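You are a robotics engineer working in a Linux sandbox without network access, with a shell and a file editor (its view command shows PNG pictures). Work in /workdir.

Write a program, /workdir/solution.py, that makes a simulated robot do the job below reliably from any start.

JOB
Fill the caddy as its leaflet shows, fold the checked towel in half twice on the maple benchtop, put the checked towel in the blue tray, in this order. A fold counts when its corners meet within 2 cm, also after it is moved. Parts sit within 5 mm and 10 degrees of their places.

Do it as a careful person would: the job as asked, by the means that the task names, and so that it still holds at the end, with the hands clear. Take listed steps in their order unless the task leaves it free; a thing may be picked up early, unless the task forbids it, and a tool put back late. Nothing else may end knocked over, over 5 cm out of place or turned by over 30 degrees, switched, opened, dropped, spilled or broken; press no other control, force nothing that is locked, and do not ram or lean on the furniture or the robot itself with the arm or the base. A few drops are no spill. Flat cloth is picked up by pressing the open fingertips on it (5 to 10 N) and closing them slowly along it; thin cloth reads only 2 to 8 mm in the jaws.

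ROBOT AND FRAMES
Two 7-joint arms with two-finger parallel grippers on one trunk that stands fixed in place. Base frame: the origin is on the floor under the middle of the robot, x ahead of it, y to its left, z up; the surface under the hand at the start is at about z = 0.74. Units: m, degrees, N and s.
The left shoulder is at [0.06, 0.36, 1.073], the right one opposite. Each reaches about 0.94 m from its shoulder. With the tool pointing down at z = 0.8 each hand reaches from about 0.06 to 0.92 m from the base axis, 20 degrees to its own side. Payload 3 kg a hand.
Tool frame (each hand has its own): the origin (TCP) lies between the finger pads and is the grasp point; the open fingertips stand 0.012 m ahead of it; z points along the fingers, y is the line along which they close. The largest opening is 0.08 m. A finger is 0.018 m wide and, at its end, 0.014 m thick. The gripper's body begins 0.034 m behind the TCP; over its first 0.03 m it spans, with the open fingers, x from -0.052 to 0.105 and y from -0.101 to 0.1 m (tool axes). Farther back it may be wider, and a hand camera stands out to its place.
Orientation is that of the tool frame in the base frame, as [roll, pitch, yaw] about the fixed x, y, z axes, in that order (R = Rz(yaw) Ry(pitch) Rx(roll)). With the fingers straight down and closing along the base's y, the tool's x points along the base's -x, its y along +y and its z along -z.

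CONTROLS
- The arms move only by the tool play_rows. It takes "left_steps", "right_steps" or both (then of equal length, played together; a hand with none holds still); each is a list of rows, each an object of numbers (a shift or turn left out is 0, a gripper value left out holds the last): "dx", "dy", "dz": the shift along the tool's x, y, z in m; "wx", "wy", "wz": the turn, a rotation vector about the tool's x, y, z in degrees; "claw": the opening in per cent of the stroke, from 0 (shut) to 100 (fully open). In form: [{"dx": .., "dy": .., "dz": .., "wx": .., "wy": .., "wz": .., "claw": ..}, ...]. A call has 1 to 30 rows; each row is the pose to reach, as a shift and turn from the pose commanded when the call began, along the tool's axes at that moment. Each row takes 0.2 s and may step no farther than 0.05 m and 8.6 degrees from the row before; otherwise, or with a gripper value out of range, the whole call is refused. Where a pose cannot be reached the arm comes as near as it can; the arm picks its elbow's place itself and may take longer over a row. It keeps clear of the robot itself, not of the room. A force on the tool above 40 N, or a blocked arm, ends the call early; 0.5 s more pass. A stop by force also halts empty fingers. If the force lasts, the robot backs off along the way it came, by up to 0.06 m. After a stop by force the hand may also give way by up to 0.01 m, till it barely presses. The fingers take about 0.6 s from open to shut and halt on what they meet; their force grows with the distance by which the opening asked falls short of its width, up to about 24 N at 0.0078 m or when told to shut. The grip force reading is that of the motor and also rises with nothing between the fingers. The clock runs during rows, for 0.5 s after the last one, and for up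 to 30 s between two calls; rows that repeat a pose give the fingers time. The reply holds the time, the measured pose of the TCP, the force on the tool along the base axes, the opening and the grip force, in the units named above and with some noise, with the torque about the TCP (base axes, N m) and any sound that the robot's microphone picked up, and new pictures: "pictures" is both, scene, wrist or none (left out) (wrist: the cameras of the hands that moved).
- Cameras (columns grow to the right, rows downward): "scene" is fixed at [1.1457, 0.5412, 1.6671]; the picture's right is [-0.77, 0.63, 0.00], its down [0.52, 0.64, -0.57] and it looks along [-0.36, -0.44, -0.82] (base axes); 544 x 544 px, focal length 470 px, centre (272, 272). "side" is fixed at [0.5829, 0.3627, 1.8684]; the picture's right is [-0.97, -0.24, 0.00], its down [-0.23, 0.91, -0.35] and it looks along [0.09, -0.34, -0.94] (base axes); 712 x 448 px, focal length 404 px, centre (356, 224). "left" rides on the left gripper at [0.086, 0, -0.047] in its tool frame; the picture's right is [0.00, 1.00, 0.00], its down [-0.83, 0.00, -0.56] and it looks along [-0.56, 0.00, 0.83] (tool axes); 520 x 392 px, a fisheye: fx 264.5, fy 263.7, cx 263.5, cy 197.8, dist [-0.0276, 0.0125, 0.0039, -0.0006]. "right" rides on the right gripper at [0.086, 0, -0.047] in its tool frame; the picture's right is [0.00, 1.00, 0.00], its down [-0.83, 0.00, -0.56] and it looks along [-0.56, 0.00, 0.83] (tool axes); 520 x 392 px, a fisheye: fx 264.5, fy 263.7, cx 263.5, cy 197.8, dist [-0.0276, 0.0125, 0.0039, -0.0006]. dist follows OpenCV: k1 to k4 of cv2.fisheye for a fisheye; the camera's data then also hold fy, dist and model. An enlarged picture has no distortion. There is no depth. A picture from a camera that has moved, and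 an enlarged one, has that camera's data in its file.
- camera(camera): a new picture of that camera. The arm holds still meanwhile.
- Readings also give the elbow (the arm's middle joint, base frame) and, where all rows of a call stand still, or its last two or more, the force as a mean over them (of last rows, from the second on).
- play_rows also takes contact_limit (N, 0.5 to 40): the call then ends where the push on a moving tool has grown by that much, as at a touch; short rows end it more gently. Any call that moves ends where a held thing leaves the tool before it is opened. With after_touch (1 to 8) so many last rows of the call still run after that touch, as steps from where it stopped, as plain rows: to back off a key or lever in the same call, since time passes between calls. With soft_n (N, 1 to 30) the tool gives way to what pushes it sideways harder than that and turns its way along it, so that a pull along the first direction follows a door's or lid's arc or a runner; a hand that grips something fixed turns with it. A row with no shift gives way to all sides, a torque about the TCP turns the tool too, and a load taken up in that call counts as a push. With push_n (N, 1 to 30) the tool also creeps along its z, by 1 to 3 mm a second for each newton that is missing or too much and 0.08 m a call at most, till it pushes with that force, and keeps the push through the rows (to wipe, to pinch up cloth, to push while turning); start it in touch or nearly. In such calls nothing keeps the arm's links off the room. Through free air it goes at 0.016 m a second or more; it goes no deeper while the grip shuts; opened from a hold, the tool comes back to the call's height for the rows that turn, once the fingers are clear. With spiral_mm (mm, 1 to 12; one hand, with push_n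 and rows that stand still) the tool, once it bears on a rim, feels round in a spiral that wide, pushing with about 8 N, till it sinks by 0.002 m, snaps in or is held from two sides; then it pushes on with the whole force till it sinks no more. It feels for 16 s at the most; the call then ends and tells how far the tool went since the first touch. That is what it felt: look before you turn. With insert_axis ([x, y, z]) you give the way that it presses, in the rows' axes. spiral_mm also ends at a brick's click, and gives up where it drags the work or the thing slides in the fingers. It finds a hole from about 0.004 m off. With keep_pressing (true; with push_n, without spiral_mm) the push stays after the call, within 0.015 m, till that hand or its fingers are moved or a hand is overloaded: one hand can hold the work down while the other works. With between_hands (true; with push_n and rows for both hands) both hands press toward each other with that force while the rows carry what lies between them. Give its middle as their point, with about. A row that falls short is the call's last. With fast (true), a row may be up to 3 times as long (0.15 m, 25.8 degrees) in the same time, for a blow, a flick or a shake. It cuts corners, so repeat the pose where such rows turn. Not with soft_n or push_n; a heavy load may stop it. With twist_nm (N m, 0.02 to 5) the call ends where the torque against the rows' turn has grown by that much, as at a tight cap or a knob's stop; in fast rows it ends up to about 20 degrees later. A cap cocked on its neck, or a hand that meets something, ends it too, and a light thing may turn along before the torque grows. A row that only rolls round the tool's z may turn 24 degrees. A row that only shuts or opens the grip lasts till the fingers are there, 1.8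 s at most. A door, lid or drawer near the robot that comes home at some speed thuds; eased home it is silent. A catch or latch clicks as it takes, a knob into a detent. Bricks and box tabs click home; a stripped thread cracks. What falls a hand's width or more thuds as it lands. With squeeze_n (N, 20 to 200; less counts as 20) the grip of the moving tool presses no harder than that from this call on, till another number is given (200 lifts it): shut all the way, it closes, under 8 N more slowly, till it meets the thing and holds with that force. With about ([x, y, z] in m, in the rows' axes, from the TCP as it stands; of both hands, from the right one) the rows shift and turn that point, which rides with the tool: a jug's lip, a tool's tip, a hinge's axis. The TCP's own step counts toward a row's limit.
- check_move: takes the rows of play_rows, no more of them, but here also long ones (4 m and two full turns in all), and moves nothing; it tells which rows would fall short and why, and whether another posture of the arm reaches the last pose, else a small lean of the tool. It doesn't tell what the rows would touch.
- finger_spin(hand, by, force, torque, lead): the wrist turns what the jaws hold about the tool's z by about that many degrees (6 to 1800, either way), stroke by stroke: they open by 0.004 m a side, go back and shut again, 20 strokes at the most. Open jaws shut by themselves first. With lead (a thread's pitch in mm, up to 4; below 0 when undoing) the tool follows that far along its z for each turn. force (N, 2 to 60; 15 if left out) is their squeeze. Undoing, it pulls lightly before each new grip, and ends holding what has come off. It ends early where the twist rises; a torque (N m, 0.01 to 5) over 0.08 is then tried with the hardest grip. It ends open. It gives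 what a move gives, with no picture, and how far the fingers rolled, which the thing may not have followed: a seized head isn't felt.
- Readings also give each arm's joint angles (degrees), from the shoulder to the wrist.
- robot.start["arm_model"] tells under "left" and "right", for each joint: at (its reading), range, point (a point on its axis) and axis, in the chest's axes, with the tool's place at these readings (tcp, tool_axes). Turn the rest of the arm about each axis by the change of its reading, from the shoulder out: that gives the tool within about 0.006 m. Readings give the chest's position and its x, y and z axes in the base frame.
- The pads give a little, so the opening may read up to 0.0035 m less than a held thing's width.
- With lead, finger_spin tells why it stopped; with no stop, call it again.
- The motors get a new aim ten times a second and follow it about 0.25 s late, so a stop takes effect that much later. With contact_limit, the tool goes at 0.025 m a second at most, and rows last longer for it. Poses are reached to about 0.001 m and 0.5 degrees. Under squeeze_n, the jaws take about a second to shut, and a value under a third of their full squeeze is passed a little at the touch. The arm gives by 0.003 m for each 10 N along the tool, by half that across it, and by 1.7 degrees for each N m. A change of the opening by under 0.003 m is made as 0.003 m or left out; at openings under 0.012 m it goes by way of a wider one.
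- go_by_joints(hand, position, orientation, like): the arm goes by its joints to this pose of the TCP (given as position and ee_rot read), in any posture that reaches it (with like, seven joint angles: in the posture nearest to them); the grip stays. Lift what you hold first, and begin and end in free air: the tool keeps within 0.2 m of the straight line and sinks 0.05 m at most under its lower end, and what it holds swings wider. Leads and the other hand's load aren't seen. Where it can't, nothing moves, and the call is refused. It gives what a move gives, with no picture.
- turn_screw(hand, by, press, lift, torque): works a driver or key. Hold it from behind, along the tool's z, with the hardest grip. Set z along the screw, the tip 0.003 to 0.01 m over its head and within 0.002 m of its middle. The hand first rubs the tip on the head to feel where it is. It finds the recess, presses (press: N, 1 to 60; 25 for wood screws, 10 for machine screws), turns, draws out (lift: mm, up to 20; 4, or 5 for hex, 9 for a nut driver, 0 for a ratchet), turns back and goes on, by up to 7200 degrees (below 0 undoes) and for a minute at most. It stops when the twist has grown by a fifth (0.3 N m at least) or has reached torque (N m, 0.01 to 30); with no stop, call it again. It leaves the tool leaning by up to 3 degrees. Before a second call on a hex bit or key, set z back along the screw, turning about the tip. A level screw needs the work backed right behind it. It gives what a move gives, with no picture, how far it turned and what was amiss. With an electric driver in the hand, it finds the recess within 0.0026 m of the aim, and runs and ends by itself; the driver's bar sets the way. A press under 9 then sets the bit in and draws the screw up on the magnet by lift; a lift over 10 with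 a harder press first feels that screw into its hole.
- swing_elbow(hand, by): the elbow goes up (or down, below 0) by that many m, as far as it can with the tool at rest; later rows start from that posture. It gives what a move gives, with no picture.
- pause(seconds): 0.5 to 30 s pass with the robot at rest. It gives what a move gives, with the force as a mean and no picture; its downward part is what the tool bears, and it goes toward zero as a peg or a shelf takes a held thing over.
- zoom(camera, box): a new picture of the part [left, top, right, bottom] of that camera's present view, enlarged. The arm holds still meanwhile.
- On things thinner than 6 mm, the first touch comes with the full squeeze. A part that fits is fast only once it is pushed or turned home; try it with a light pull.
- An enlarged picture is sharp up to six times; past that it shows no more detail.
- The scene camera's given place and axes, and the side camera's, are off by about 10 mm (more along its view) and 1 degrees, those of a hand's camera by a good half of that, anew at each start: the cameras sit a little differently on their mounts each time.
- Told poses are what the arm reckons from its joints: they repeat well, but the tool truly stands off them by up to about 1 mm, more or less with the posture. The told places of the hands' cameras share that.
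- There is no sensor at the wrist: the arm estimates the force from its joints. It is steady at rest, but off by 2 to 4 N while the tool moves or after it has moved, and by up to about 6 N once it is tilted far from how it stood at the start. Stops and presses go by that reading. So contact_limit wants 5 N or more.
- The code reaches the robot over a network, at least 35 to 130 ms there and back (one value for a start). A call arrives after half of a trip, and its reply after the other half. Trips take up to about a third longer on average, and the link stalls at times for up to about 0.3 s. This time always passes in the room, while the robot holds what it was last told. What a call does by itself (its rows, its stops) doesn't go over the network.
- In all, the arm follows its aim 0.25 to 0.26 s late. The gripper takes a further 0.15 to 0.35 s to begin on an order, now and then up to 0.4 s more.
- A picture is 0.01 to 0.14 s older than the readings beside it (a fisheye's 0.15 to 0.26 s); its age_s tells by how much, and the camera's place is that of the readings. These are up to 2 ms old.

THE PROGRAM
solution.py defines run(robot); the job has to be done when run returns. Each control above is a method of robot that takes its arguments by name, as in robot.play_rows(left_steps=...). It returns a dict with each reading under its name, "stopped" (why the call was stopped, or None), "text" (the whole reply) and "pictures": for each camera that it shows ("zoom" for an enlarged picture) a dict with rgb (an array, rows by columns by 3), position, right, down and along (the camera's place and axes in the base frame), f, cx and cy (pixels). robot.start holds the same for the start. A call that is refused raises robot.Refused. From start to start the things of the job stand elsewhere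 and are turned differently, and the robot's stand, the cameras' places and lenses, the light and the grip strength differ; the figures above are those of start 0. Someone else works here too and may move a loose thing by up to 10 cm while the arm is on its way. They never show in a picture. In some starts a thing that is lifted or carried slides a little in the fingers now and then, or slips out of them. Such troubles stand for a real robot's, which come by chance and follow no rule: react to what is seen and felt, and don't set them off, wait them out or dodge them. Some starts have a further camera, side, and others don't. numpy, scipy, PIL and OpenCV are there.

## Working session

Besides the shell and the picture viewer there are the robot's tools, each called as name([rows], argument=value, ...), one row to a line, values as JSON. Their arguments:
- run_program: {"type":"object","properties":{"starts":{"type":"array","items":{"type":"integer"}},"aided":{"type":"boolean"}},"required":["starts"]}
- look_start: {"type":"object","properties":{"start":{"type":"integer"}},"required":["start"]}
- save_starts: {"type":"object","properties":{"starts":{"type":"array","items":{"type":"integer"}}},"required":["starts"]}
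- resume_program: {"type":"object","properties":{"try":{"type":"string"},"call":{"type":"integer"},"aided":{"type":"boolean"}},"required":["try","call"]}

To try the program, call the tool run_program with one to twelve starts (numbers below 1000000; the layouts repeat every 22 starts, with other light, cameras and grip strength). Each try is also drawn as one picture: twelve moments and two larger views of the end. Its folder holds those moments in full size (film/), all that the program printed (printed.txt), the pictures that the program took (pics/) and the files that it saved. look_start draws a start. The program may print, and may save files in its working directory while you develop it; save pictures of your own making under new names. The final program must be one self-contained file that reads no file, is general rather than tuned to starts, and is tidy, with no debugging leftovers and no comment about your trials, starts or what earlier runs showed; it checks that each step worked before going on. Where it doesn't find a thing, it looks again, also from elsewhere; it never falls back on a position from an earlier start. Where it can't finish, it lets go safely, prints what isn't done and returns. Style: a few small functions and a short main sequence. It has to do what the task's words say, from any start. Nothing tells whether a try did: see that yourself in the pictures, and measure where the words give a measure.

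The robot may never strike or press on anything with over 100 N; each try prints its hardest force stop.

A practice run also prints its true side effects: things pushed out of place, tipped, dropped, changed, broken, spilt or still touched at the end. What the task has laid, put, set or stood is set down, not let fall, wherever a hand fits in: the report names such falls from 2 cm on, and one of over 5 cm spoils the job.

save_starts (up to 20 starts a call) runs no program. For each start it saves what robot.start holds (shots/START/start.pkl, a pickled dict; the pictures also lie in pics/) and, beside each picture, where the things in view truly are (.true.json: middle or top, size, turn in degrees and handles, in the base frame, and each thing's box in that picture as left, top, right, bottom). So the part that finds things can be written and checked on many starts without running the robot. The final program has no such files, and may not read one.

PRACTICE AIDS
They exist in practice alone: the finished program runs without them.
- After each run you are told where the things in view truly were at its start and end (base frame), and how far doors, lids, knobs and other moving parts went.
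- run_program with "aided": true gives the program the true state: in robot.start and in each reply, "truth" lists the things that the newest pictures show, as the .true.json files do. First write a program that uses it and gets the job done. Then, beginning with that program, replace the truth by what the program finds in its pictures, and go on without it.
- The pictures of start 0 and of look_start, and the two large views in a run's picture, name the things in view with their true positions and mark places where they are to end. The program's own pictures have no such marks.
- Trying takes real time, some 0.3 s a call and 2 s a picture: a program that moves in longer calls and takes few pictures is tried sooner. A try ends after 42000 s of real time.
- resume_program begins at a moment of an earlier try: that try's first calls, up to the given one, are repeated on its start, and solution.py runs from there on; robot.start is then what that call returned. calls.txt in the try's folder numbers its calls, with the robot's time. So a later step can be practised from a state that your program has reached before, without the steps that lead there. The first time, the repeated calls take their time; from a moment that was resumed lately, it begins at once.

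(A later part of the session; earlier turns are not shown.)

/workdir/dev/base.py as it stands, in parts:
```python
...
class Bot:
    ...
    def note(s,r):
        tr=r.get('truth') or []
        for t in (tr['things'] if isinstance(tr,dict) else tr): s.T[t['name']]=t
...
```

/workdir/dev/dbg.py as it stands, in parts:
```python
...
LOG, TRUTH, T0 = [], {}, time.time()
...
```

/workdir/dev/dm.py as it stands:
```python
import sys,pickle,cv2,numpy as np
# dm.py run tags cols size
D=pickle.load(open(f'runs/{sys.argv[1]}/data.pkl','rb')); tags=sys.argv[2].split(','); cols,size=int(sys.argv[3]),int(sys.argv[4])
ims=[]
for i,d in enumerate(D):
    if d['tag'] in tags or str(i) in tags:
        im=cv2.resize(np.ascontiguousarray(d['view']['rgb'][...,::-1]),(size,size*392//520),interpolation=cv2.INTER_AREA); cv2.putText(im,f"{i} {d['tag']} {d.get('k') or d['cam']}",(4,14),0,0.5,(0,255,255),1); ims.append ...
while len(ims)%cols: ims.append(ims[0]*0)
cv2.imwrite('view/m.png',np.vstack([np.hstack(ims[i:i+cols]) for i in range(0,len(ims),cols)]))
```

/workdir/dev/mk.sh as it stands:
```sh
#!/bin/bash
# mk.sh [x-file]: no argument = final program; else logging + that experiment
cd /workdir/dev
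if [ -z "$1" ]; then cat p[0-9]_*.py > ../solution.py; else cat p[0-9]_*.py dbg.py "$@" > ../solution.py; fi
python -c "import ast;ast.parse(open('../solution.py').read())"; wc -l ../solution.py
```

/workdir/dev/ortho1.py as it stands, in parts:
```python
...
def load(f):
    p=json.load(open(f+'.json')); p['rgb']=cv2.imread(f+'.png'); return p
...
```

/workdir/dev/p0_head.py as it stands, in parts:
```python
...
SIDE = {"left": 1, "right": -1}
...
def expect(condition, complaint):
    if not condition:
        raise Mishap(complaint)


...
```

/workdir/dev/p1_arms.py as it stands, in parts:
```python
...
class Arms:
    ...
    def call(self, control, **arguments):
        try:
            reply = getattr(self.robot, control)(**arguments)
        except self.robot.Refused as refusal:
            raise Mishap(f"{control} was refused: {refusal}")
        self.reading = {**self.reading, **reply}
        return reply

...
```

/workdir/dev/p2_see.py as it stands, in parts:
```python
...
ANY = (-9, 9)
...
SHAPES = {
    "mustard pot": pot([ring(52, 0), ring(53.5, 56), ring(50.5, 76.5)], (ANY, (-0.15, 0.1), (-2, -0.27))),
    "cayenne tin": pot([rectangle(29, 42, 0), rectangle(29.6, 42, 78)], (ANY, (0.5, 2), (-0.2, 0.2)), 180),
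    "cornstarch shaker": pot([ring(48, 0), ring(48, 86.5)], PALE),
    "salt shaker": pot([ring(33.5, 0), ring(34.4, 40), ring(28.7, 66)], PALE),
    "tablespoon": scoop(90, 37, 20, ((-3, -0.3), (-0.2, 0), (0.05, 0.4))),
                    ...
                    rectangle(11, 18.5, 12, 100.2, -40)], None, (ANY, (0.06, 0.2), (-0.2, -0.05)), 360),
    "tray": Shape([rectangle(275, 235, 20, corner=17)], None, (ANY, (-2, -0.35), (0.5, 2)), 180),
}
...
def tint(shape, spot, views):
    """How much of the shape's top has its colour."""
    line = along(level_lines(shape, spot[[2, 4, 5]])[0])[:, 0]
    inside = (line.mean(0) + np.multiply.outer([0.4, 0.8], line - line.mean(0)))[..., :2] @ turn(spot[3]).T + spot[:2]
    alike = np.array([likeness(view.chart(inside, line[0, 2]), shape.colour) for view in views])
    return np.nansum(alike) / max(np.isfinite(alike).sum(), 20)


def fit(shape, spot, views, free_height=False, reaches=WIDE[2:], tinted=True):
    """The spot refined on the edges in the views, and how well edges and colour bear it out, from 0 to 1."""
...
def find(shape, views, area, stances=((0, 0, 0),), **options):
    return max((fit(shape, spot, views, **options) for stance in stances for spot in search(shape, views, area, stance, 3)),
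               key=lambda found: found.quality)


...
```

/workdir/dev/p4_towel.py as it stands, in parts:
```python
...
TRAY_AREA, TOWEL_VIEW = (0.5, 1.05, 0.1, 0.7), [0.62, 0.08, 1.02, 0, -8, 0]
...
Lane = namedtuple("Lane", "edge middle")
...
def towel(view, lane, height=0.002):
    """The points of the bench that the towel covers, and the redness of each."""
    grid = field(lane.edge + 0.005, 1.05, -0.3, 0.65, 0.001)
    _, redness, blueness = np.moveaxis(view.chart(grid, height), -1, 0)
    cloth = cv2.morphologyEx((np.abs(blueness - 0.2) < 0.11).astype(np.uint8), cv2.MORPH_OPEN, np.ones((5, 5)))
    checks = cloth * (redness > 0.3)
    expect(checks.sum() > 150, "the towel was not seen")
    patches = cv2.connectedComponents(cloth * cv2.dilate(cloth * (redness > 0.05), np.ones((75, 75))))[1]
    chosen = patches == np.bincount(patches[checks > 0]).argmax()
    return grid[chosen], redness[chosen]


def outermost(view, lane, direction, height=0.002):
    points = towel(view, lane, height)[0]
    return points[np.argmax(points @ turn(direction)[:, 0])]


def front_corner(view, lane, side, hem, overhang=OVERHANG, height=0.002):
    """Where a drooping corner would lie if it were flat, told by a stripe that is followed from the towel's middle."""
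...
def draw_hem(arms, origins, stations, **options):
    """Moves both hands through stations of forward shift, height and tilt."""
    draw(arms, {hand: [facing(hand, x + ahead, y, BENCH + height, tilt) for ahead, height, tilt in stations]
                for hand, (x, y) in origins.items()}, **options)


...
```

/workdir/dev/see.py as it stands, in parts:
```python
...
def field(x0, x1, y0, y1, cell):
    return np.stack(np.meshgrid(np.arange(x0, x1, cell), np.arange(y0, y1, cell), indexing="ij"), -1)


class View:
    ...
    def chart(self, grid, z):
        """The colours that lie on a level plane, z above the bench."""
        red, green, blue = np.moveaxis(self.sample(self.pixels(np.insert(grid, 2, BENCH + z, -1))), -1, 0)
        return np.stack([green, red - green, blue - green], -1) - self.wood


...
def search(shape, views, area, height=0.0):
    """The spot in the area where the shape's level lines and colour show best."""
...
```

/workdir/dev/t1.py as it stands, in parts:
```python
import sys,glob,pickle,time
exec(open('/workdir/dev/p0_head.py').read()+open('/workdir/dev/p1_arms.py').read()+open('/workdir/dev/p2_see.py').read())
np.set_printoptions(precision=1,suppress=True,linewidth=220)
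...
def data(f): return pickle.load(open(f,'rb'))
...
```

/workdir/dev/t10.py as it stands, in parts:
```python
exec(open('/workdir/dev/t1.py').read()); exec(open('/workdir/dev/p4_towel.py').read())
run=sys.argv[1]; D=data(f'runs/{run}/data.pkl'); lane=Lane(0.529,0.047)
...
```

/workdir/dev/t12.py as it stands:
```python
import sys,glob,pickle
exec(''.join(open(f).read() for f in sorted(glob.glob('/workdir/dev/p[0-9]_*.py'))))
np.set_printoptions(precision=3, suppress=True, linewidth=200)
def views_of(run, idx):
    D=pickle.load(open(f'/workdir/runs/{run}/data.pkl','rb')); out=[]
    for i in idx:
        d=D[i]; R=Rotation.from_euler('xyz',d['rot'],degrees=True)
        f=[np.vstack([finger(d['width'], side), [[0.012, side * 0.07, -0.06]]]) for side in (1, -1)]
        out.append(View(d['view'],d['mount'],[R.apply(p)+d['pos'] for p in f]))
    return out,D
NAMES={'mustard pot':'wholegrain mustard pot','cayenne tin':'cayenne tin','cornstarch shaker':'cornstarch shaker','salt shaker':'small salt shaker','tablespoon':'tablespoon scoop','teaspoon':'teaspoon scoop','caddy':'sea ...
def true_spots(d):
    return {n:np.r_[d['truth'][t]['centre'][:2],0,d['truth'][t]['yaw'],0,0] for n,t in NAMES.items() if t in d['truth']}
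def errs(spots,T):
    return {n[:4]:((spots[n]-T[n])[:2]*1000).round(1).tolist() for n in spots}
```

View /workdir/view/m.png

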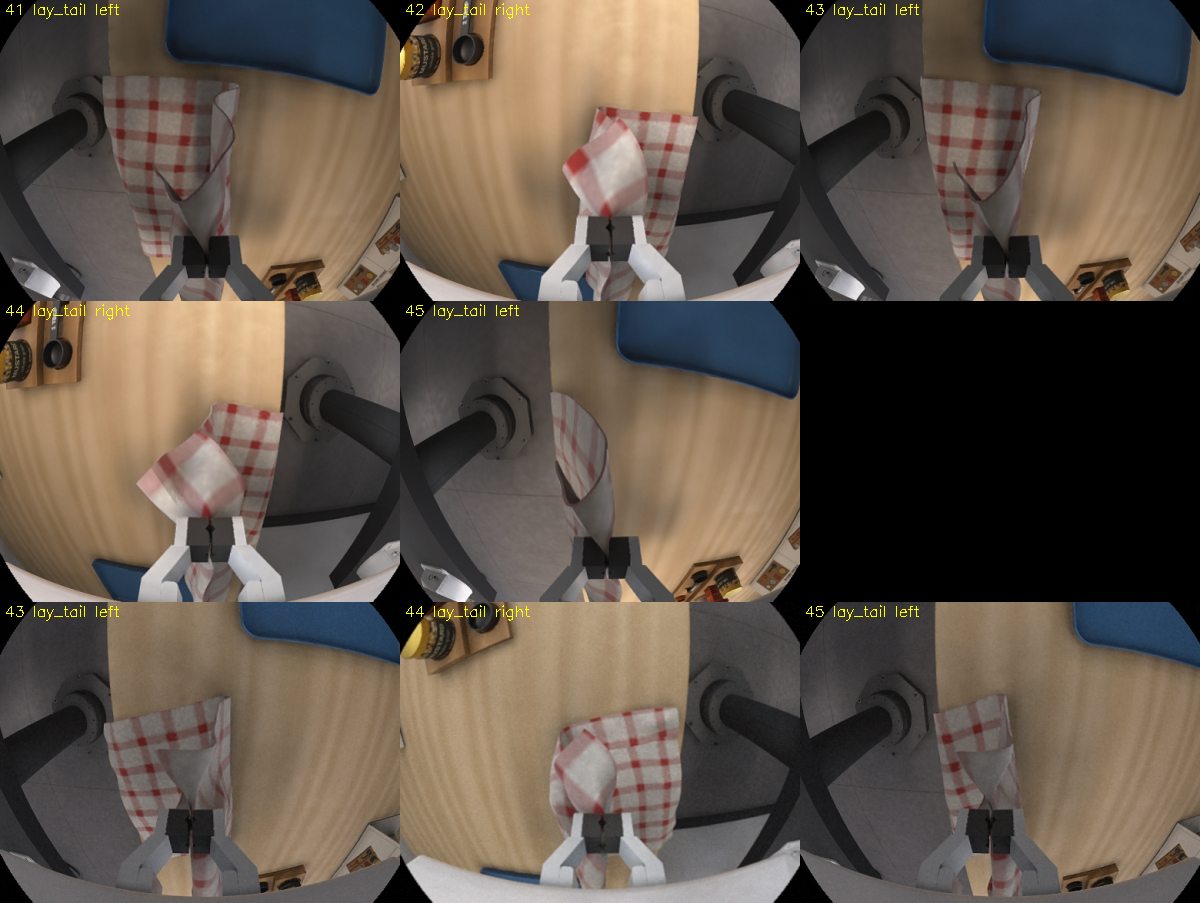

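```bash
cd /workdir; cat > dev/tails.py <<'E'
import sys,re,glob,ast
for f in sorted(sum([glob.glob(f'/workdir/runs/{r}*/note.txt') for r in sys.argv[1:]],[])):
    L=open(f).read().split('\n'); out=[]; 
    for i,l in enumerate(L):
        m=re.search(r"look \d+ (\w+) \['(lay_tail|see_corner)', '(\w+)'\]",l)
        if m and 'front_corner [' in L[i+1]:
            a,b=L[i+1].split('] [[',1); est=[float(x) for x in a.split('[')[1].split()]; c=ast.literal_eval('[['+b)
            st=m[3]
            k={('spread','left'):2,('spread','right'):1}.get((st,m[1]))
            if st=='fold_forward': k={'left':3,'right':0}[m[1]] if m[2]=='lay_tail' else {'left':2,'right':1}[m[1]]
            if k is None: continue
            tag=('S' if st=='spread' else 'F' if m[2]=='lay_tail' else 'see')
            out.append((f"\n   {tag:3} " if m[1]=='left' else '')+f"{c[k][0]},{c[k][1]} ({est[0]-c[k][0]:+.0f},{est[1]-c[k][1]:+.0f})   ")
    print(f.split('/')[3],''.join(out))
E
python dev/tails.py 047 051 060 067
```

```text
047_start2 
   S   504,220 (+0,-1)   498,-94 (-0,-4)   
   S   513,220 (-0,-2)   509,-96 (-0,-2)   
   see 513,220 (-0,-2)   509,-96 (-0,-1)   
   F   484,183 (+35,+6)   507,-129 (-3,-1)   
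051_start1 
   S   496,221 (+2,-0)   497,-60 (-2,-9)   
   S   498,219 (+4,+2)   503,-93 (-2,-5)   
   S   508,218 (+3,+0)   514,-96 (-1,-1)   
   see 508,218 (+3,-3)   515,-96 (+0,-1)   
   F   502,218 (+2,+1)   494,-95 (-1,-0)   
   F   510,209 (+2,+0)   510,-104 (+0,-2)   
060_start114 
060_start120 
   S   498,203 (+3,+0)   501,-107 (-0,-3)   
   S   511,203 (+1,-1)   513,-111 (-0,+0)   
   see 511,203 (+2,-1)   513,-111 (-1,-0)   
   F   503,206 (+0,+1)   484,-101 (+2,-3)   
   F   512,193 (+0,-0)   509,-120 (+2,-2)   
060_start131 
067_start114 
   S   522,235 (-2,-1)   494,-79 (-0,-1)   
   S   499,234 (+36,-6)   454,-74 (+37,-6)   
067_start131 
   S   500,201 (+2,-1)   505,-112 (-0,-5)   
   S   511,202 (+1,-0)   516,-112 (+2,-1)   
   S   494,199 (-1,-1)   499,-115 (+1,-6)   
   S   508,205 (+1,-1)   510,-110 (+0,-4)   
   see 507,204 (+2,-2)   509,-110 (+3,-1)   
   F   497,190 (+2,+0)   501,-123 (+2,-2)   
   F   513,195 (+0,-1)   512,-119 (+1,-1)   
067_start139 
   S   507,211 (-1,-2)   497,-103 (-0,-4)   
   S   517,205 (+0,-3)   515,-110 (+1,-1)   
   S   499,206 (+1,-2)   496,-108 (-1,-2)   
   S   502,205 (+1,-2)   499,-109 (+0,-4)   
   S   514,201 (-0,-2)   515,-113 (+1,-2)   
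   see 514,202 (+1,-1)   515,-113 (-1,-2)   
   F   495,186 (-2,-4)   494,-128 (+1,-3)   
   F   507,189 (-0,-3)   505,-124 (+0,-1)   
067_start147 
   S   501,217 (+2,-1)   497,-96 (+1,-0)   
   S   501,216 (+2,-1)   502,-96 (-0,-3)   
   S   512,213 (+1,-2)   512,-101 (-0,+0)   
   see 509,213 (-2,-163)   513,-102 (-0,-0)   
067_start151 
   S   512,215 (-0,-3)   512,-100 (-1,-1)   
   see 512,215 (-0,-3)   512,-100 (-1,-0)   
   F   485,184 (+1,-1)   504,-127 (-1,+0)   
   F   510,203 (+1,-2)   509,-111 (-0,+2)   
067_start3 
   S   499,150 (+5,+0)   539,-77 (+2,-19)   
```

```bash
cd /workdir; ls runs/067_start3 runs/067_start3/film; sed -n '/free_lane \[/,/lay_tail/p' runs/067_start114/note.txt | grep outermost | cut -c1-150;  python - <<'E'
import pickle,cv2,numpy as np
ims=[]
for r,idx in (('067_start3',(40,42)),('067_start114',(40,)),('067_start147',None),('067_start139',None)):
    D=pickle.load(open(f'runs/{r}/data.pkl','rb'))
    if idx is None: idx=[i for i,d in enumerate(D) if d['tag'] in (('see_corner',) if '147' in r else ('lay_in_tray',))][:3]
    for i in idx:
        im=cv2.resize(np.ascontiguousarray(D[i]['view']['rgb'][...,::-1]),(390,294),interpolation=cv2.INTER_AREA); cv2.putText(im,f"{r[9:]} {i} {D[i]['tag']}",(4,14),0,0.5,(0,255,255),1); ims.append(im)
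cv2.imwrite('view/m.png',np.vstack([np.hstack(ims[:4]),np.hstack(ims[4:8])]))
E
```

```text
runs/067_start3:
calls.txt
data.pkl
film
film.png
note.txt
pics
printed.txt
solution.py

runs/067_start3/film:
00_0s.png
01_47s.png
02_59s.png
03_83s.png
04_103s.png
05_117s.png
06_150s.png
07_173s.png
08_210s.png
09_253s.png
10_283s.png
11_327s.png
   outermost [588. 207.] [[588, 210, 744], [809, 107, 763], [916, -110, 741], [900, 207, 741]]
   outermost [837. 203.] [[588, 210, 744], [809, 107, 763], [916, -110, 741], [900, 207, 741]]
   outermost [588. 209.] [[588, 210, 744], [809, 107, 763], [916, -110, 741], [900, 207, 741]]
   outermost [837. 203.] [[588, 210, 744], [809, 107, 763], [916, -110, 741], [900, 207, 741]]
   outermost [855. 220.] [[569, 134, 769], [804, 115, 757], [916, -111, 741], [851, 226, 741]]
   outermost [850. 226.] [[570, 134, 769], [804, 115, 757], [916, -111, 741], [851, 226, 741]]
```

View /workdir/view/m.png

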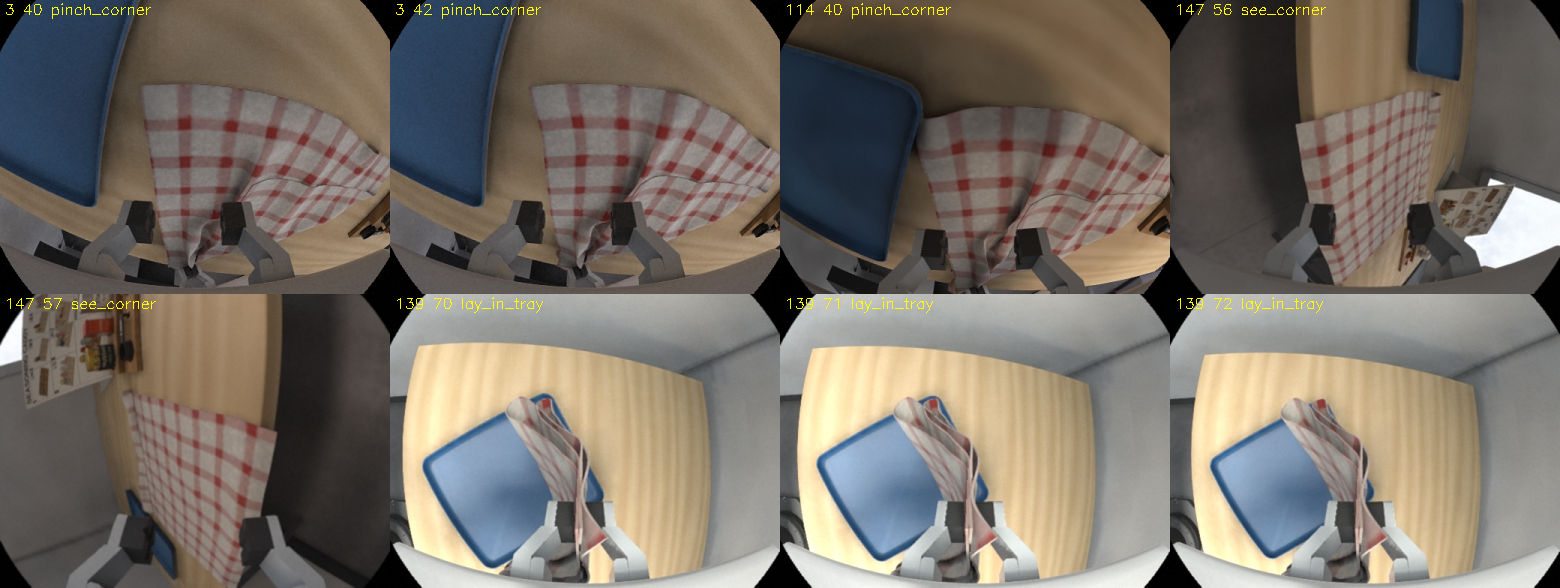

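```bash
cd /workdir; cat > dev/t15.py <<'E'
exec(open('/workdir/dev/t12.py').read())
(v,),D=views_of('067_start147',[56]); lane=Lane(0.529,0.04)
g=field(0.45,1.05,-0.3,0.65,0.001); c=v.chart(g,0.002); print(v.wood)
p,r=towel(v,lane); m=np.zeros(g.shape[:2]); ij=np.round((p-[0.45,-0.3])/0.001).astype(int); m[ij[:,0],ij[:,1]]=1
im=np.vstack([np.clip(np.nan_to_num(c[...,2])/0.4,0,1),m])[::-1,::-1]
cv2.imwrite('view/m.png',cv2.resize((im*255).astype(np.uint8),None,fx=0.7,fy=0.7))
for y in (0.0,0.1,0.15,0.2): print(y,np.nanpercentile(v.chart(field(0.54,0.62,y-0.02,y+0.01,0.001),0.002).reshape(-1,3),[5,50,95],axis=0).T)
V,D=views_of('067_start139',[70,71]); T=np.array([0.757,0.423,0,28,0,0.])
for v in V:
    print(fit(SHAPES['tray'],T,[v],tinted=False), tint(SHAPES['tray'],T,[v]), find(SHAPES['tray'],[v],TRAY_AREA,tinted=False))
    print(np.nanpercentile(v.chart(field(0.68,0.8,0.38,0.48,0.002),0.004).reshape(-1,3),[5,50,95],axis=0).T)
E
python dev/t15.py
```

```text
[ 4.953  0.131 -0.162]
0.0 [[-0.432 -0.076  0.05 ]
 [-0.076 -0.008  0.212]
 [ 0.1    0.106  0.114]]
0.1 [[-0.557 -0.101  0.076]
 [-0.07   0.034  0.348]
 [ 0.086  0.093  0.099]]
0.15 [[-0.614 -0.134  0.067]
 [-0.068  0.055  0.42 ]
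 [ 0.081  0.088  0.096]]
0.2 [[-0.541 -0.044  0.053]
 [-0.068 -0.016  0.346]
 [ 0.079  0.085  0.092]]
Find(spot=array([ 0.755,  0.422,  0.   , 28.29 ,  0.   ,  0.   ]), quality=np.float64(0.8379629629629629)) 0.02108790131995274 Find(spot=array([ 0.755,  0.421,  0.   , 28.295,  0.   ,  0.   ]), quality=np.float64(0.8425925925925926))
[[-0.647 -0.355 -0.192]
 [-0.375 -0.296 -0.265]
 [ 0.382  0.41   0.466]]
Find(spot=array([ 0.756,  0.422,  0.   , 28.193,  0.   ,  0.   ]), quality=np.float64(0.8153153153153153)) 0.07418564785682127 Find(spot=array([ 0.756,  0.422,  0.   , 28.203,  0.   ,  0.   ]), quality=np.float64(0.8018018018018018))
[[-0.587 -0.312 -0.162]
 [-0.377 -0.297 -0.263]
 [ 0.383  0.411  0.466]]
```

View /workdir/view/m.png

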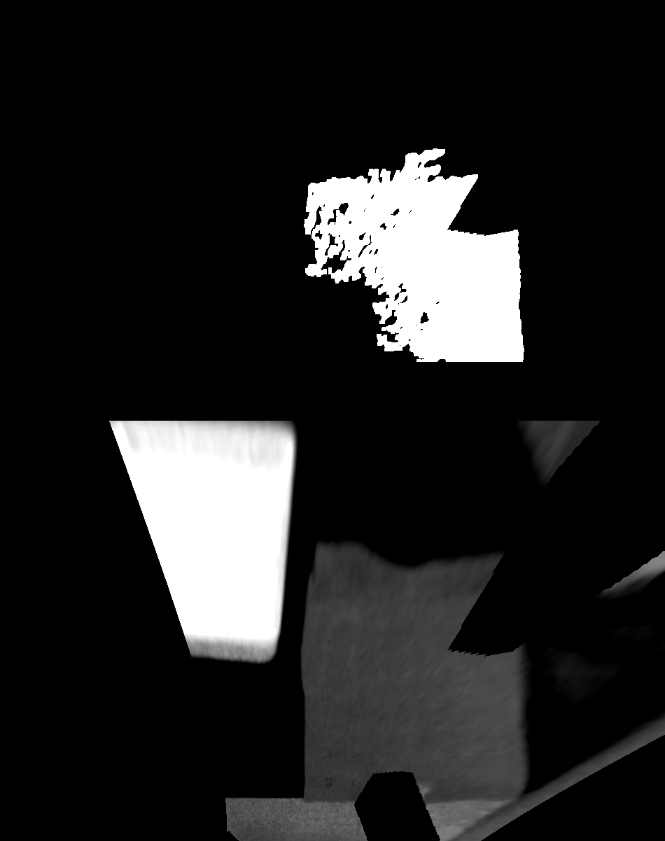

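```bash
cd /workdir; python - <<'E'
s=open('dev/p4_towel.py').read()
old=s[s.index('    cloth = cv2.morphologyEx'):s.index('    patches =')]
new='''    checks = (redness > 0.3) & (np.abs(blueness - 0.2) < 0.15)
    expect(checks.sum() > 150, "the towel was not seen")
    alike = np.abs(blueness - np.median(blueness[checks]) - 0.015) < 0.09
    cloth = cv2.morphologyEx(alike.astype(np.uint8), cv2.MORPH_OPEN, np.ones((5, 5)))
'''
s=s.replace(old,new).replace("np.bincount(patches[checks > 0]).argmax()","np.bincount(patches[checks], cloth[checks]).argmax()")
open('dev/p4_towel.py','w').write(s)
s=open('dev/p2_see.py').read()
s=s.replace("(ANY, (-2, -0.35), (0.5, 2))","(ANY, (-2, -0.25), (0.35, 2))")
open('dev/p2_see.py','w').write(s)
E
cat > dev/t16.py <<'E'
exec(open('/workdir/dev/t12.py').read())
lane=Lane(0.529,0.04); E={}
def flat(d):
    c=np.array(d['truth']['checked towel']['own_corners']); o=(c[:,0]<0.53)&(c[:,2]<0.741); c[o,0]=0.53-np.hypot(0.53-c[o,0],0.741-c[o,2]); return c[:,:2]
for run in sorted(sum([glob.glob(f'/workdir/runs/{r}*') for r in sys.argv[1:]],[])):
    run=run.split('/')[-1]; D=pickle.load(open(f'/workdir/runs/{run}/data.pkl','rb'))
    idx=[i for i,d in enumerate(D) if d['tag'] in('lay_tail','see_corner','pinch_corner','lay_in_tray') and d.get('truth')]
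    V,_=views_of(run,idx); n2=0
    for i,v in zip(idx,V):
        d=D[i]; st=d['who'][1]; s=SIDE[d['cam']]; c=flat(d); key=(d['tag'],st,d['cam'])
        try:
            if d['tag']=='lay_in_tray':
                f=find(SHAPES['tray'],[v],TRAY_AREA); e=f.spot[:2]-d['truth']['blue tray']['centre'][:2]; E.setdefault(('tray q',),[]).append([f.quality*100,0])
            elif d['tag']=='pinch_corner':
                if st!='spread': continue
                e=outermost(v,lane,135 if s<0 else 65)-c[0 if s<0 else 3]
            elif st=='fold_sideways':
                n2+=1; e=front_corner(v,lane,s,'other',height=0.005)-c[2 if s>0 else 1] if n2<3 else front_corner(v,lane,s,'free',height=0.009)-c[0]
                key+=(n2>2,)
            elif d['tag']=='lay_tail' and st=='fold_forward': e=front_corner(v,lane,s,'free',0.028)-c[3 if s>0 else 0]
            else: e=front_corner(v,lane,s,'other',0.028)-c[2 if s>0 else 1]
        except Mishap as m: print(run,i,key,m); continue
        if np.abs(e).max()>0.007: print(run,i,key,(e*1000).round())
        else: E.setdefault(key,[]).append(e*1000)
for k,e in E.items(): print(k,len(e),np.mean(e,0).round(1),np.std(e,0).round(1),np.min(e,0).round(1))
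E
python dev/t16.py 051 060 066 067; python - <<'E'
import pickle,glob
for f in sorted(glob.glob('/workdir/runs/067*/data.pkl')):
    D=pickle.load(open(f,'rb')); d=next(d for d in D if d['tag']=='lay_tail'); r=d['reading']; print(f[14:26],r['left_contact_force'],r['right_contact_force'],r['left_joint angles'],r['right_joint angles'])
E
```

```text
051_start1 7 ('lay_tail', 'spread', 'right') [-2. -8.]
051_start1 27 ('see_corner', 'lay_in_tray', 'left') [-16.  -2.]
067_start114 [1.3, -1.7, -0.4] [-1.3, 3.7, 0.2] [-1.0, 26.3, 23.9, 109.1, -23.7, 52.3, -53.3] [-1.4, 35.8, 35.3, 98.2, -32.2, 60.6, -42.4]
067_start131 [-0.5, 1.0, -0.8] [0.9, 1.3, 2.0] [0.6, 26.7, 23.0, 108.2, -23.8, 52.8, -53.1] [-2.0, 35.3, 35.2, 99.0, -32.3, 59.9, -42.6]
067_start139 [0.6, -0.8, 0.7] [0.0, 0.5, -0.3] [1.0, 26.8, 23.1, 108.0, -23.3, 53.0, -52.8] [-3.1, 35.1, 36.0, 99.7, -32.7, 59.9, -42.7]
067_start147 [1.5, -0.6, 0.4] [1.1, 0.0, -0.8] [-0.3, 26.0, 22.8, 109.5, -23.6, 52.0, -53.7] [-2.0, 36.5, 36.4, 97.8, -32.9, 60.7, -41.8]
067_start151 [-0.2, -2.2, -1.5] [0.5, 1.1, 0.5] [-0.9, 25.8, 23.5, 109.7, -23.6, 52.1, -53.9] [-1.4, 36.0, 35.7, 98.1, -32.6, 60.6, -41.7]
067_start3/d [1.2, -4.2, -0.7] [0.2, 4.5, 0.4] [1.0, 26.6, 22.7, 108.2, -23.2, 52.7, -53.2] [-1.9, 34.8, 34.8, 99.3, -31.7, 59.8, -43.3]Traceback (most recent call last):
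  File "/workdir/dev/t16.py", line 6, in <module>
    run=run.split('/')[-1]; D=pickle.load(open(f'/workdir/runs/{run}/data.pkl','rb'))
                                          ~~~~^^^^^^^^^^^^^^^^^^^^^^^^^^^^^^^^^^^^^^
FileNotFoundError: [Errno 2] No such file or directory: '/workdir/runs/060_start131/data.pkl'
```

```bash
cd /workdir; sed -i "s#glob.glob(f'/workdir/runs/{r}\*')#glob.glob(f'/workdir/runs/{r}*/data.pkl')#; s#run=run.split('/')\[-1\]#run=run.split('/')[-2]#" dev/t16.py; python dev/t16.py 051 060 066 067
```

```text
051_start1 7 ('lay_tail', 'spread', 'right') [-2. -8.]
051_start1 27 ('see_corner', 'lay_in_tray', 'left') [-16.  -2.]
066_start147 45 ('pinch_corner', 'spread', 'left') [ 7. -5.]
067_start114 43 ('lay_tail', 'spread', 'left') [36. -5.]
067_start114 44 ('lay_tail', 'spread', 'right') [37. -6.]
067_start114 45 ('lay_tail', 'spread', 'left') the towel was not seen
067_start139 73 ('lay_in_tray', 'run', 'left') [ -9. -28.]
067_start3 44 ('lay_tail', 'spread', 'right') [  2. -17.]
067_start3 45 ('lay_tail', 'spread', 'left') the towel does not reach the bench's edge
('pinch_corner', 'spread', 'right') 26 [ 1.1 -1.7] [1.  1.5] [-1. -5.]
('pinch_corner', 'spread', 'left') 61 [ 2.1 -1.8] [1. 2.] [-1. -7.]
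('lay_tail', 'spread', 'left') 20 [ 1.2 -0.6] [1.5 1.1] [-1.6 -3. ]
('lay_tail', 'spread', 'right') 18 [-0.  -2.1] [0.9 1.9] [-2.2 -5.7]
('see_corner', 'fold_forward', 'left') 6 [ 1.8 -1.8] [1.  0.6] [ 0.2 -2.6]
('see_corner', 'fold_forward', 'right') 6 [ 0.1 -0.5] [1.2 0.7] [-1.2 -2.1]
('lay_tail', 'fold_forward', 'left') 10 [ 0.7 -0.5] [1.1 2. ] [-1.6 -4.2]
('lay_tail', 'fold_forward', 'right') 10 [ 0.5 -1. ] [1.  1.5] [-1.  -3.3]
('see_corner', 'fold_sideways', 'left', False) 5 [ 0.8 -2.4] [1.4 0.8] [-0.4 -3.8]
('see_corner', 'fold_sideways', 'right', False) 5 [-1.3 -5.1] [1.2 1.1] [-2.8 -6.3]
('tray q',) 13 [83.  0.] [9.2 0. ] [69.3  0. ]
('lay_in_tray', 'run', 'left') 12 [0.1 0.1] [1.5 1.3] [-1.6 -1.6]
('see_corner', 'fold_sideways', 'left', True) 4 [-1.7  1.1] [0.4 1.1] [-2.  -0.1]
```

```bash
cd /workdir; sed -n '139,145p' runs/067_start3/calls.txt; cat > dev/x11.py <<'E'
@logged_run
def run(robot):
    arms = Arms(robot); lane = Lane(0.53, 0.037)
    def tell(tag):
        r = arms.call('zoom', camera='scene', box=[150, 60, 450, 360]); LOG.append(dict(n=arms.n, tag='snap', cam=tag, view={'rgb': cv2.resize(r['pictures']['zoom']['rgb'], (520, 392), interpolation=cv2.INTER_AREA)}))
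        print(tag, len(LOG) - 1, np.round(np.array(TRUTH['checked towel']['own_corners']) * 1000).astype(int).tolist(), arms.reading['left_contact_force'], arms.reading['right_contact_force'])
    tell('start')
    for half in (0.112, 0.106, 0.098):
        origins = {hand: [lane.edge - 0.043, lane.middle + side * half] for hand, side in SIDE.items()}
        draw_hem(arms, origins, [(0.1, 0.41, 0)], step=0.03, hold=3); tell('above')
        draw_hem(arms, origins, [(-0.04, 0.39, 0), (-0.04, 0.19, 0)], step=0.03, hold=2); tell('front')
        draw_hem(arms, origins, [(0.09, 0.16, 0)], step=0.03); tell('edge')
        draw_hem(arms, origins, [(0.248, 0.11, 10), (0.305, 0.075, 20)], hold=2); tell('end')
E
dev/mk.sh x11.py
```

```text
139 282.9 s play_rows
140 288.4 s play_rows
141 289.6 s play_rows
142 295.1 s play_rows
143 299.5 s play_rows
144 305.3 s play_rows
145 305.4 s camera
1029 ../solution.py
```

resume_program(try="067_start3", call=142, aided=true)

```text
start 3: the program ran to its end; ended at 335 s after 25 calls; force stops 0; side effects: side towel is still touched; picture: runs/068_start3/film.png
truly, at the start (base frame, m): seasoning caddy middle [0.837, -0.319, 0.753], turned -80.0 degrees; wholegrain mustard pot middle [0.697, -0.28, 0.778], turned -114.0 degrees; cayenne tin middle [0.709, -0.11, 0.779], turned -46.0 degrees; cornstarch shaker middle [0.671, -0.402, 0.783], turned -80.0 degrees; small salt shaker middle [0.681, -0.201, 0.774], turned -84.0 degrees; tablespoon scoop middle [0.606, -0.319, 0.75], turned -92.0 degrees; teaspoon scoop middle [0.603, -0.184, 0.748], turned -118.0 degrees; checked towel middle [0.767, 0.066, 0.745], its own corners [[0.588, 0.21, 0.744], [0.809, 0.107, 0.763], [0.916, -0.11, 0.741], [0.9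, 0.207, 0.741]], 65% lying open; maple benchtop top [0.93, 0.0, 0.74], turned -90.0 degrees; linen tray top [0.817, 0.377, 0.744], turned -87.0 degrees; blue tray middle [0.817, 0.377, 0.75], turned -87.0 degrees
truly, at the end (base frame, m): seasoning caddy middle [0.837, -0.32, 0.753], turned -80.0 degrees; wholegrain mustard pot middle [0.852, -0.226, 0.784], turned -124.0 degrees; cayenne tin middle [0.862, -0.289, 0.785], turned 101.0 degrees; cornstarch shaker middle [0.874, -0.351, 0.789], turned -79.0 degrees; small salt shaker middle [0.885, -0.413, 0.78], turned -84.0 degrees; tablespoon scoop middle [0.788, -0.264, 0.756], turned -80.0 degrees; teaspoon scoop middle [0.81, -0.389, 0.754], turned -79.0 degrees; checked towel middle [0.672, 0.041, 0.754], its own corners [[0.814, -0.108, 0.762], [0.5, -0.039, 0.726], [0.515, 0.194, 0.712], [0.766, 0.144, 0.764]], 64% lying open; maple benchtop top [0.93, 0.0, 0.74], turned -90.0 degrees; linen tray top [0.817, 0.377, 0.744], turned -87.0 degrees; blue tray middle [0.817, 0.377, 0.75], turned -87.0 degrees; seasoning leaflet middle [1.122, -0.277, 0.873], turned -90.0 degrees
start 0 [[612, -107, 1076], [587, -48, 816], [592, 160, 796], [570, 164, 1088]] [1.1, -2.3, -1.4] [-1.3, 2.4, -1.7]
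above 1 [[594, -110, 1088], [579, -54, 823], [600, 176, 807], [560, 170, 1100]] [-0.3, -4.6, -1.4] [0.1, 3.7, -1.4]
front 2 [[454, -112, 867], [433, -56, 603], [453, 173, 585], [420, 167, 878]] [0.1, -5.7, -0.3] [-0.4, 4.7, -1.3]
edge 3 [[579, -112, 838], [503, -52, 592], [532, 165, 563], [543, 167, 855]] [-0.6, -4.4, 0.9] [-1.3, 4.4, -0.9]
end 4 [[805, -114, 755], [540, -77, 746], [504, 150, 734], [773, 165, 762]] [0.6, -4.9, -0.2] [-0.1, 4.4, -1.1]
above 5 [[600, -113, 1092], [595, -47, 820], [623, 178, 805], [561, 160, 1093]] [0.2, 0.0, -1.7] [-0.5, -0.1, -0.6]
front 6 [[460, -112, 874], [436, -49, 601], [454, 182, 586], [422, 157, 875]] [1.0, -0.1, -0.2] [0.0, -0.5, -0.8]
edge 7 [[586, -111, 842], [521, -36, 585], [529, 179, 564], [546, 156, 850]] [-0.4, -1.2, -0.1] [-1.2, 1.0, -0.2]
end 8 [[806, -113, 761], [511, -54, 743], [508, 179, 717], [769, 152, 761]] [-0.6, -1.1, -0.5] [-0.8, 1.6, -0.5]
above 9 [[600, -108, 1096], [571, -39, 821], [580, 171, 805], [560, 144, 1094]] [0.2, 0.4, -1.0] [-0.6, -0.5, -0.8]
front 10 [[458, -107, 877], [422, -45, 602], [435, 172, 585], [419, 145, 875]] [-0.4, -1.2, -0.1] [-0.5, -0.5, 0.2]
edge 11 [[588, -106, 846], [500, -37, 585], [544, 180, 565], [549, 144, 844]] [-0.4, -0.2, -1.6] [-0.3, 0.0, -0.4]
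end 12 [[814, -108, 762], [500, -39, 726], [515, 194, 712], [766, 144, 764]] [0.6, -0.9, -0.7] [-0.1, -0.6, 0.1]
real 386 sim 334.6
```

```bash
cd /workdir; python dev/dm.py 068_start3 snap 4 390
```

```text
(no output)
```

View /workdir/view/m.png

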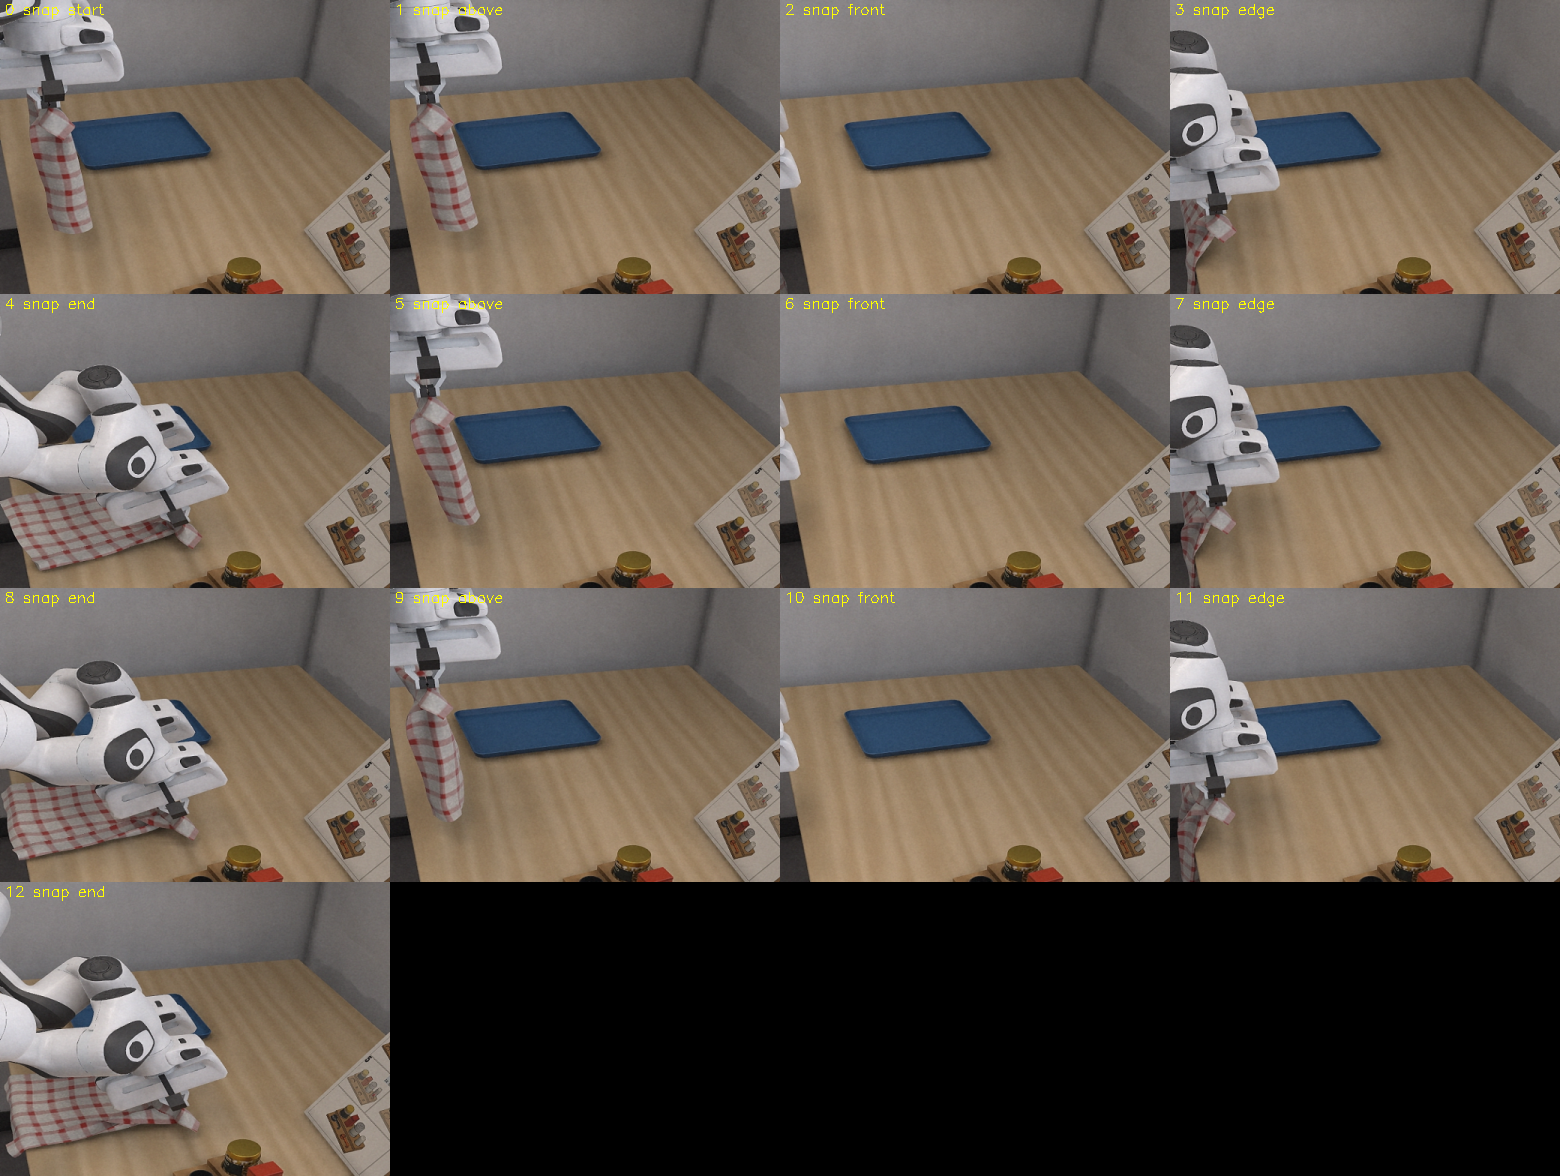

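```bash
cd /workdir; python - <<'E'
import pickle,cv2,numpy as np
D=pickle.load(open('runs/068_start3/data.pkl','rb')); E=pickle.load(open('runs/067_start3/data.pkl','rb'))
def c(d,x,y,w,h): return cv2.resize(np.ascontiguousarray(d['view']['rgb'][y:y+h,x:x+w,::-1]),(500,400),interpolation=cv2.INTER_CUBIC)
g=lambda im: np.clip(im*1.35,0,255).astype(np.uint8)
cv2.imwrite('view/m.png',g(np.vstack([np.hstack([c(D[1],0,80,300,240),c(D[4],0,192,250,200),c(D[8],0,192,250,200)]),np.hstack([c(E[43],110,100,250,200),c(E[44],170,110,250,200),c(E[42],200,160,290,232)])])))
E
```

```text
(no output)
```

View /workdir/view/m.png

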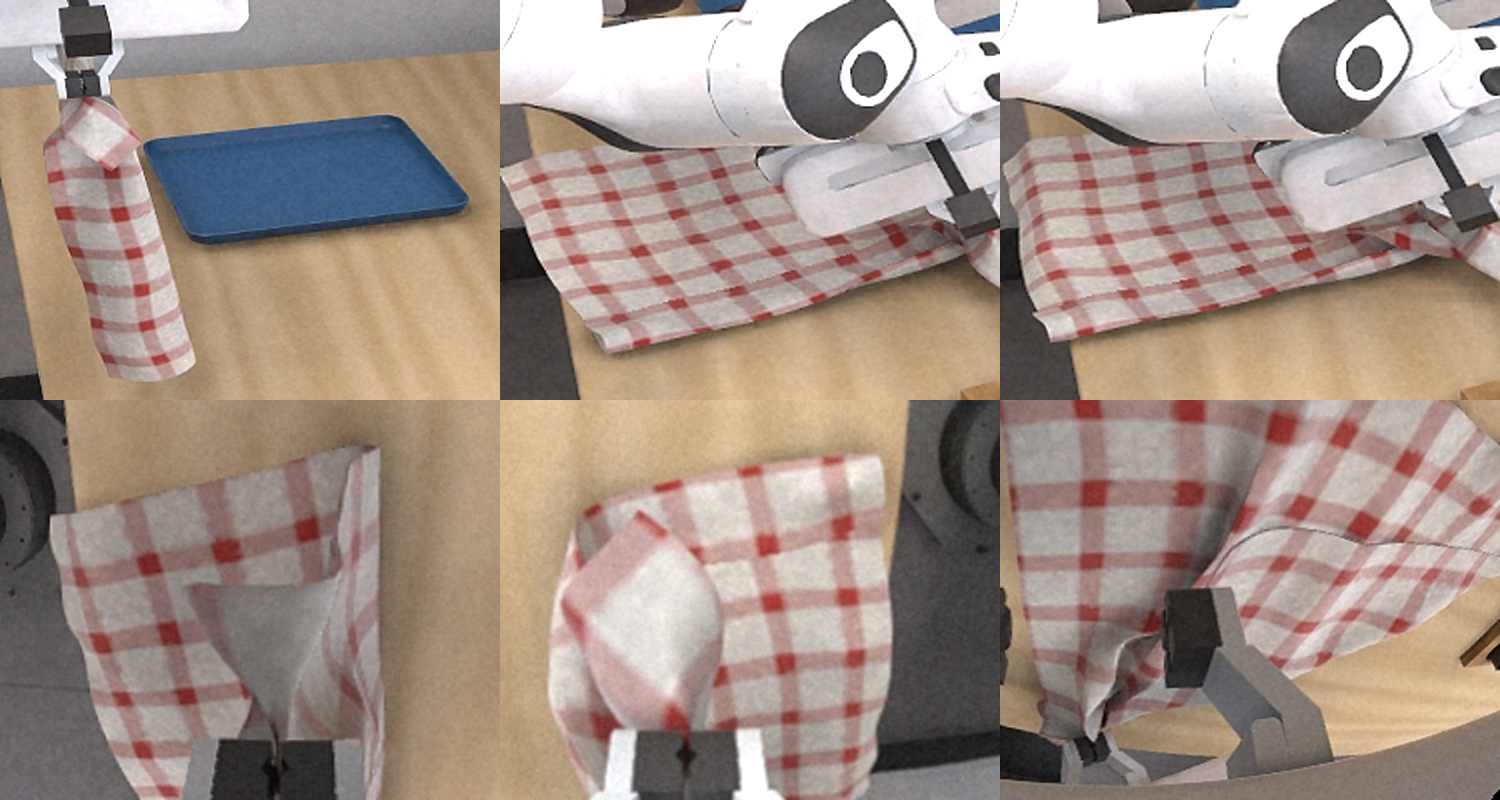

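```bash
cd /workdir; python - <<'E'
import pickle,cv2,numpy as np
ims=[]
for r in ('067_start131','067_start139','067_start147','067_start151','060_start120','051_start1','047_start2','067_start114'):
    D=pickle.load(open(f'runs/{r}/data.pkl','rb')); d=[d for d in D if d['tag']=='lay_tail'][1]
    im=cv2.resize(np.ascontiguousarray(d['view']['rgb'][110:330,150:425,::-1]),(350,280),interpolation=cv2.INTER_CUBIC); cv2.putText(im,r+str(d['width']),(4,14),0,0.5,(0,255,255),1); ims.append(im)
cv2.imwrite('view/m.png',np.vstack([np.hstack(ims[:4]),np.hstack(ims[4:])]))
E
```

```text
(no output)
```

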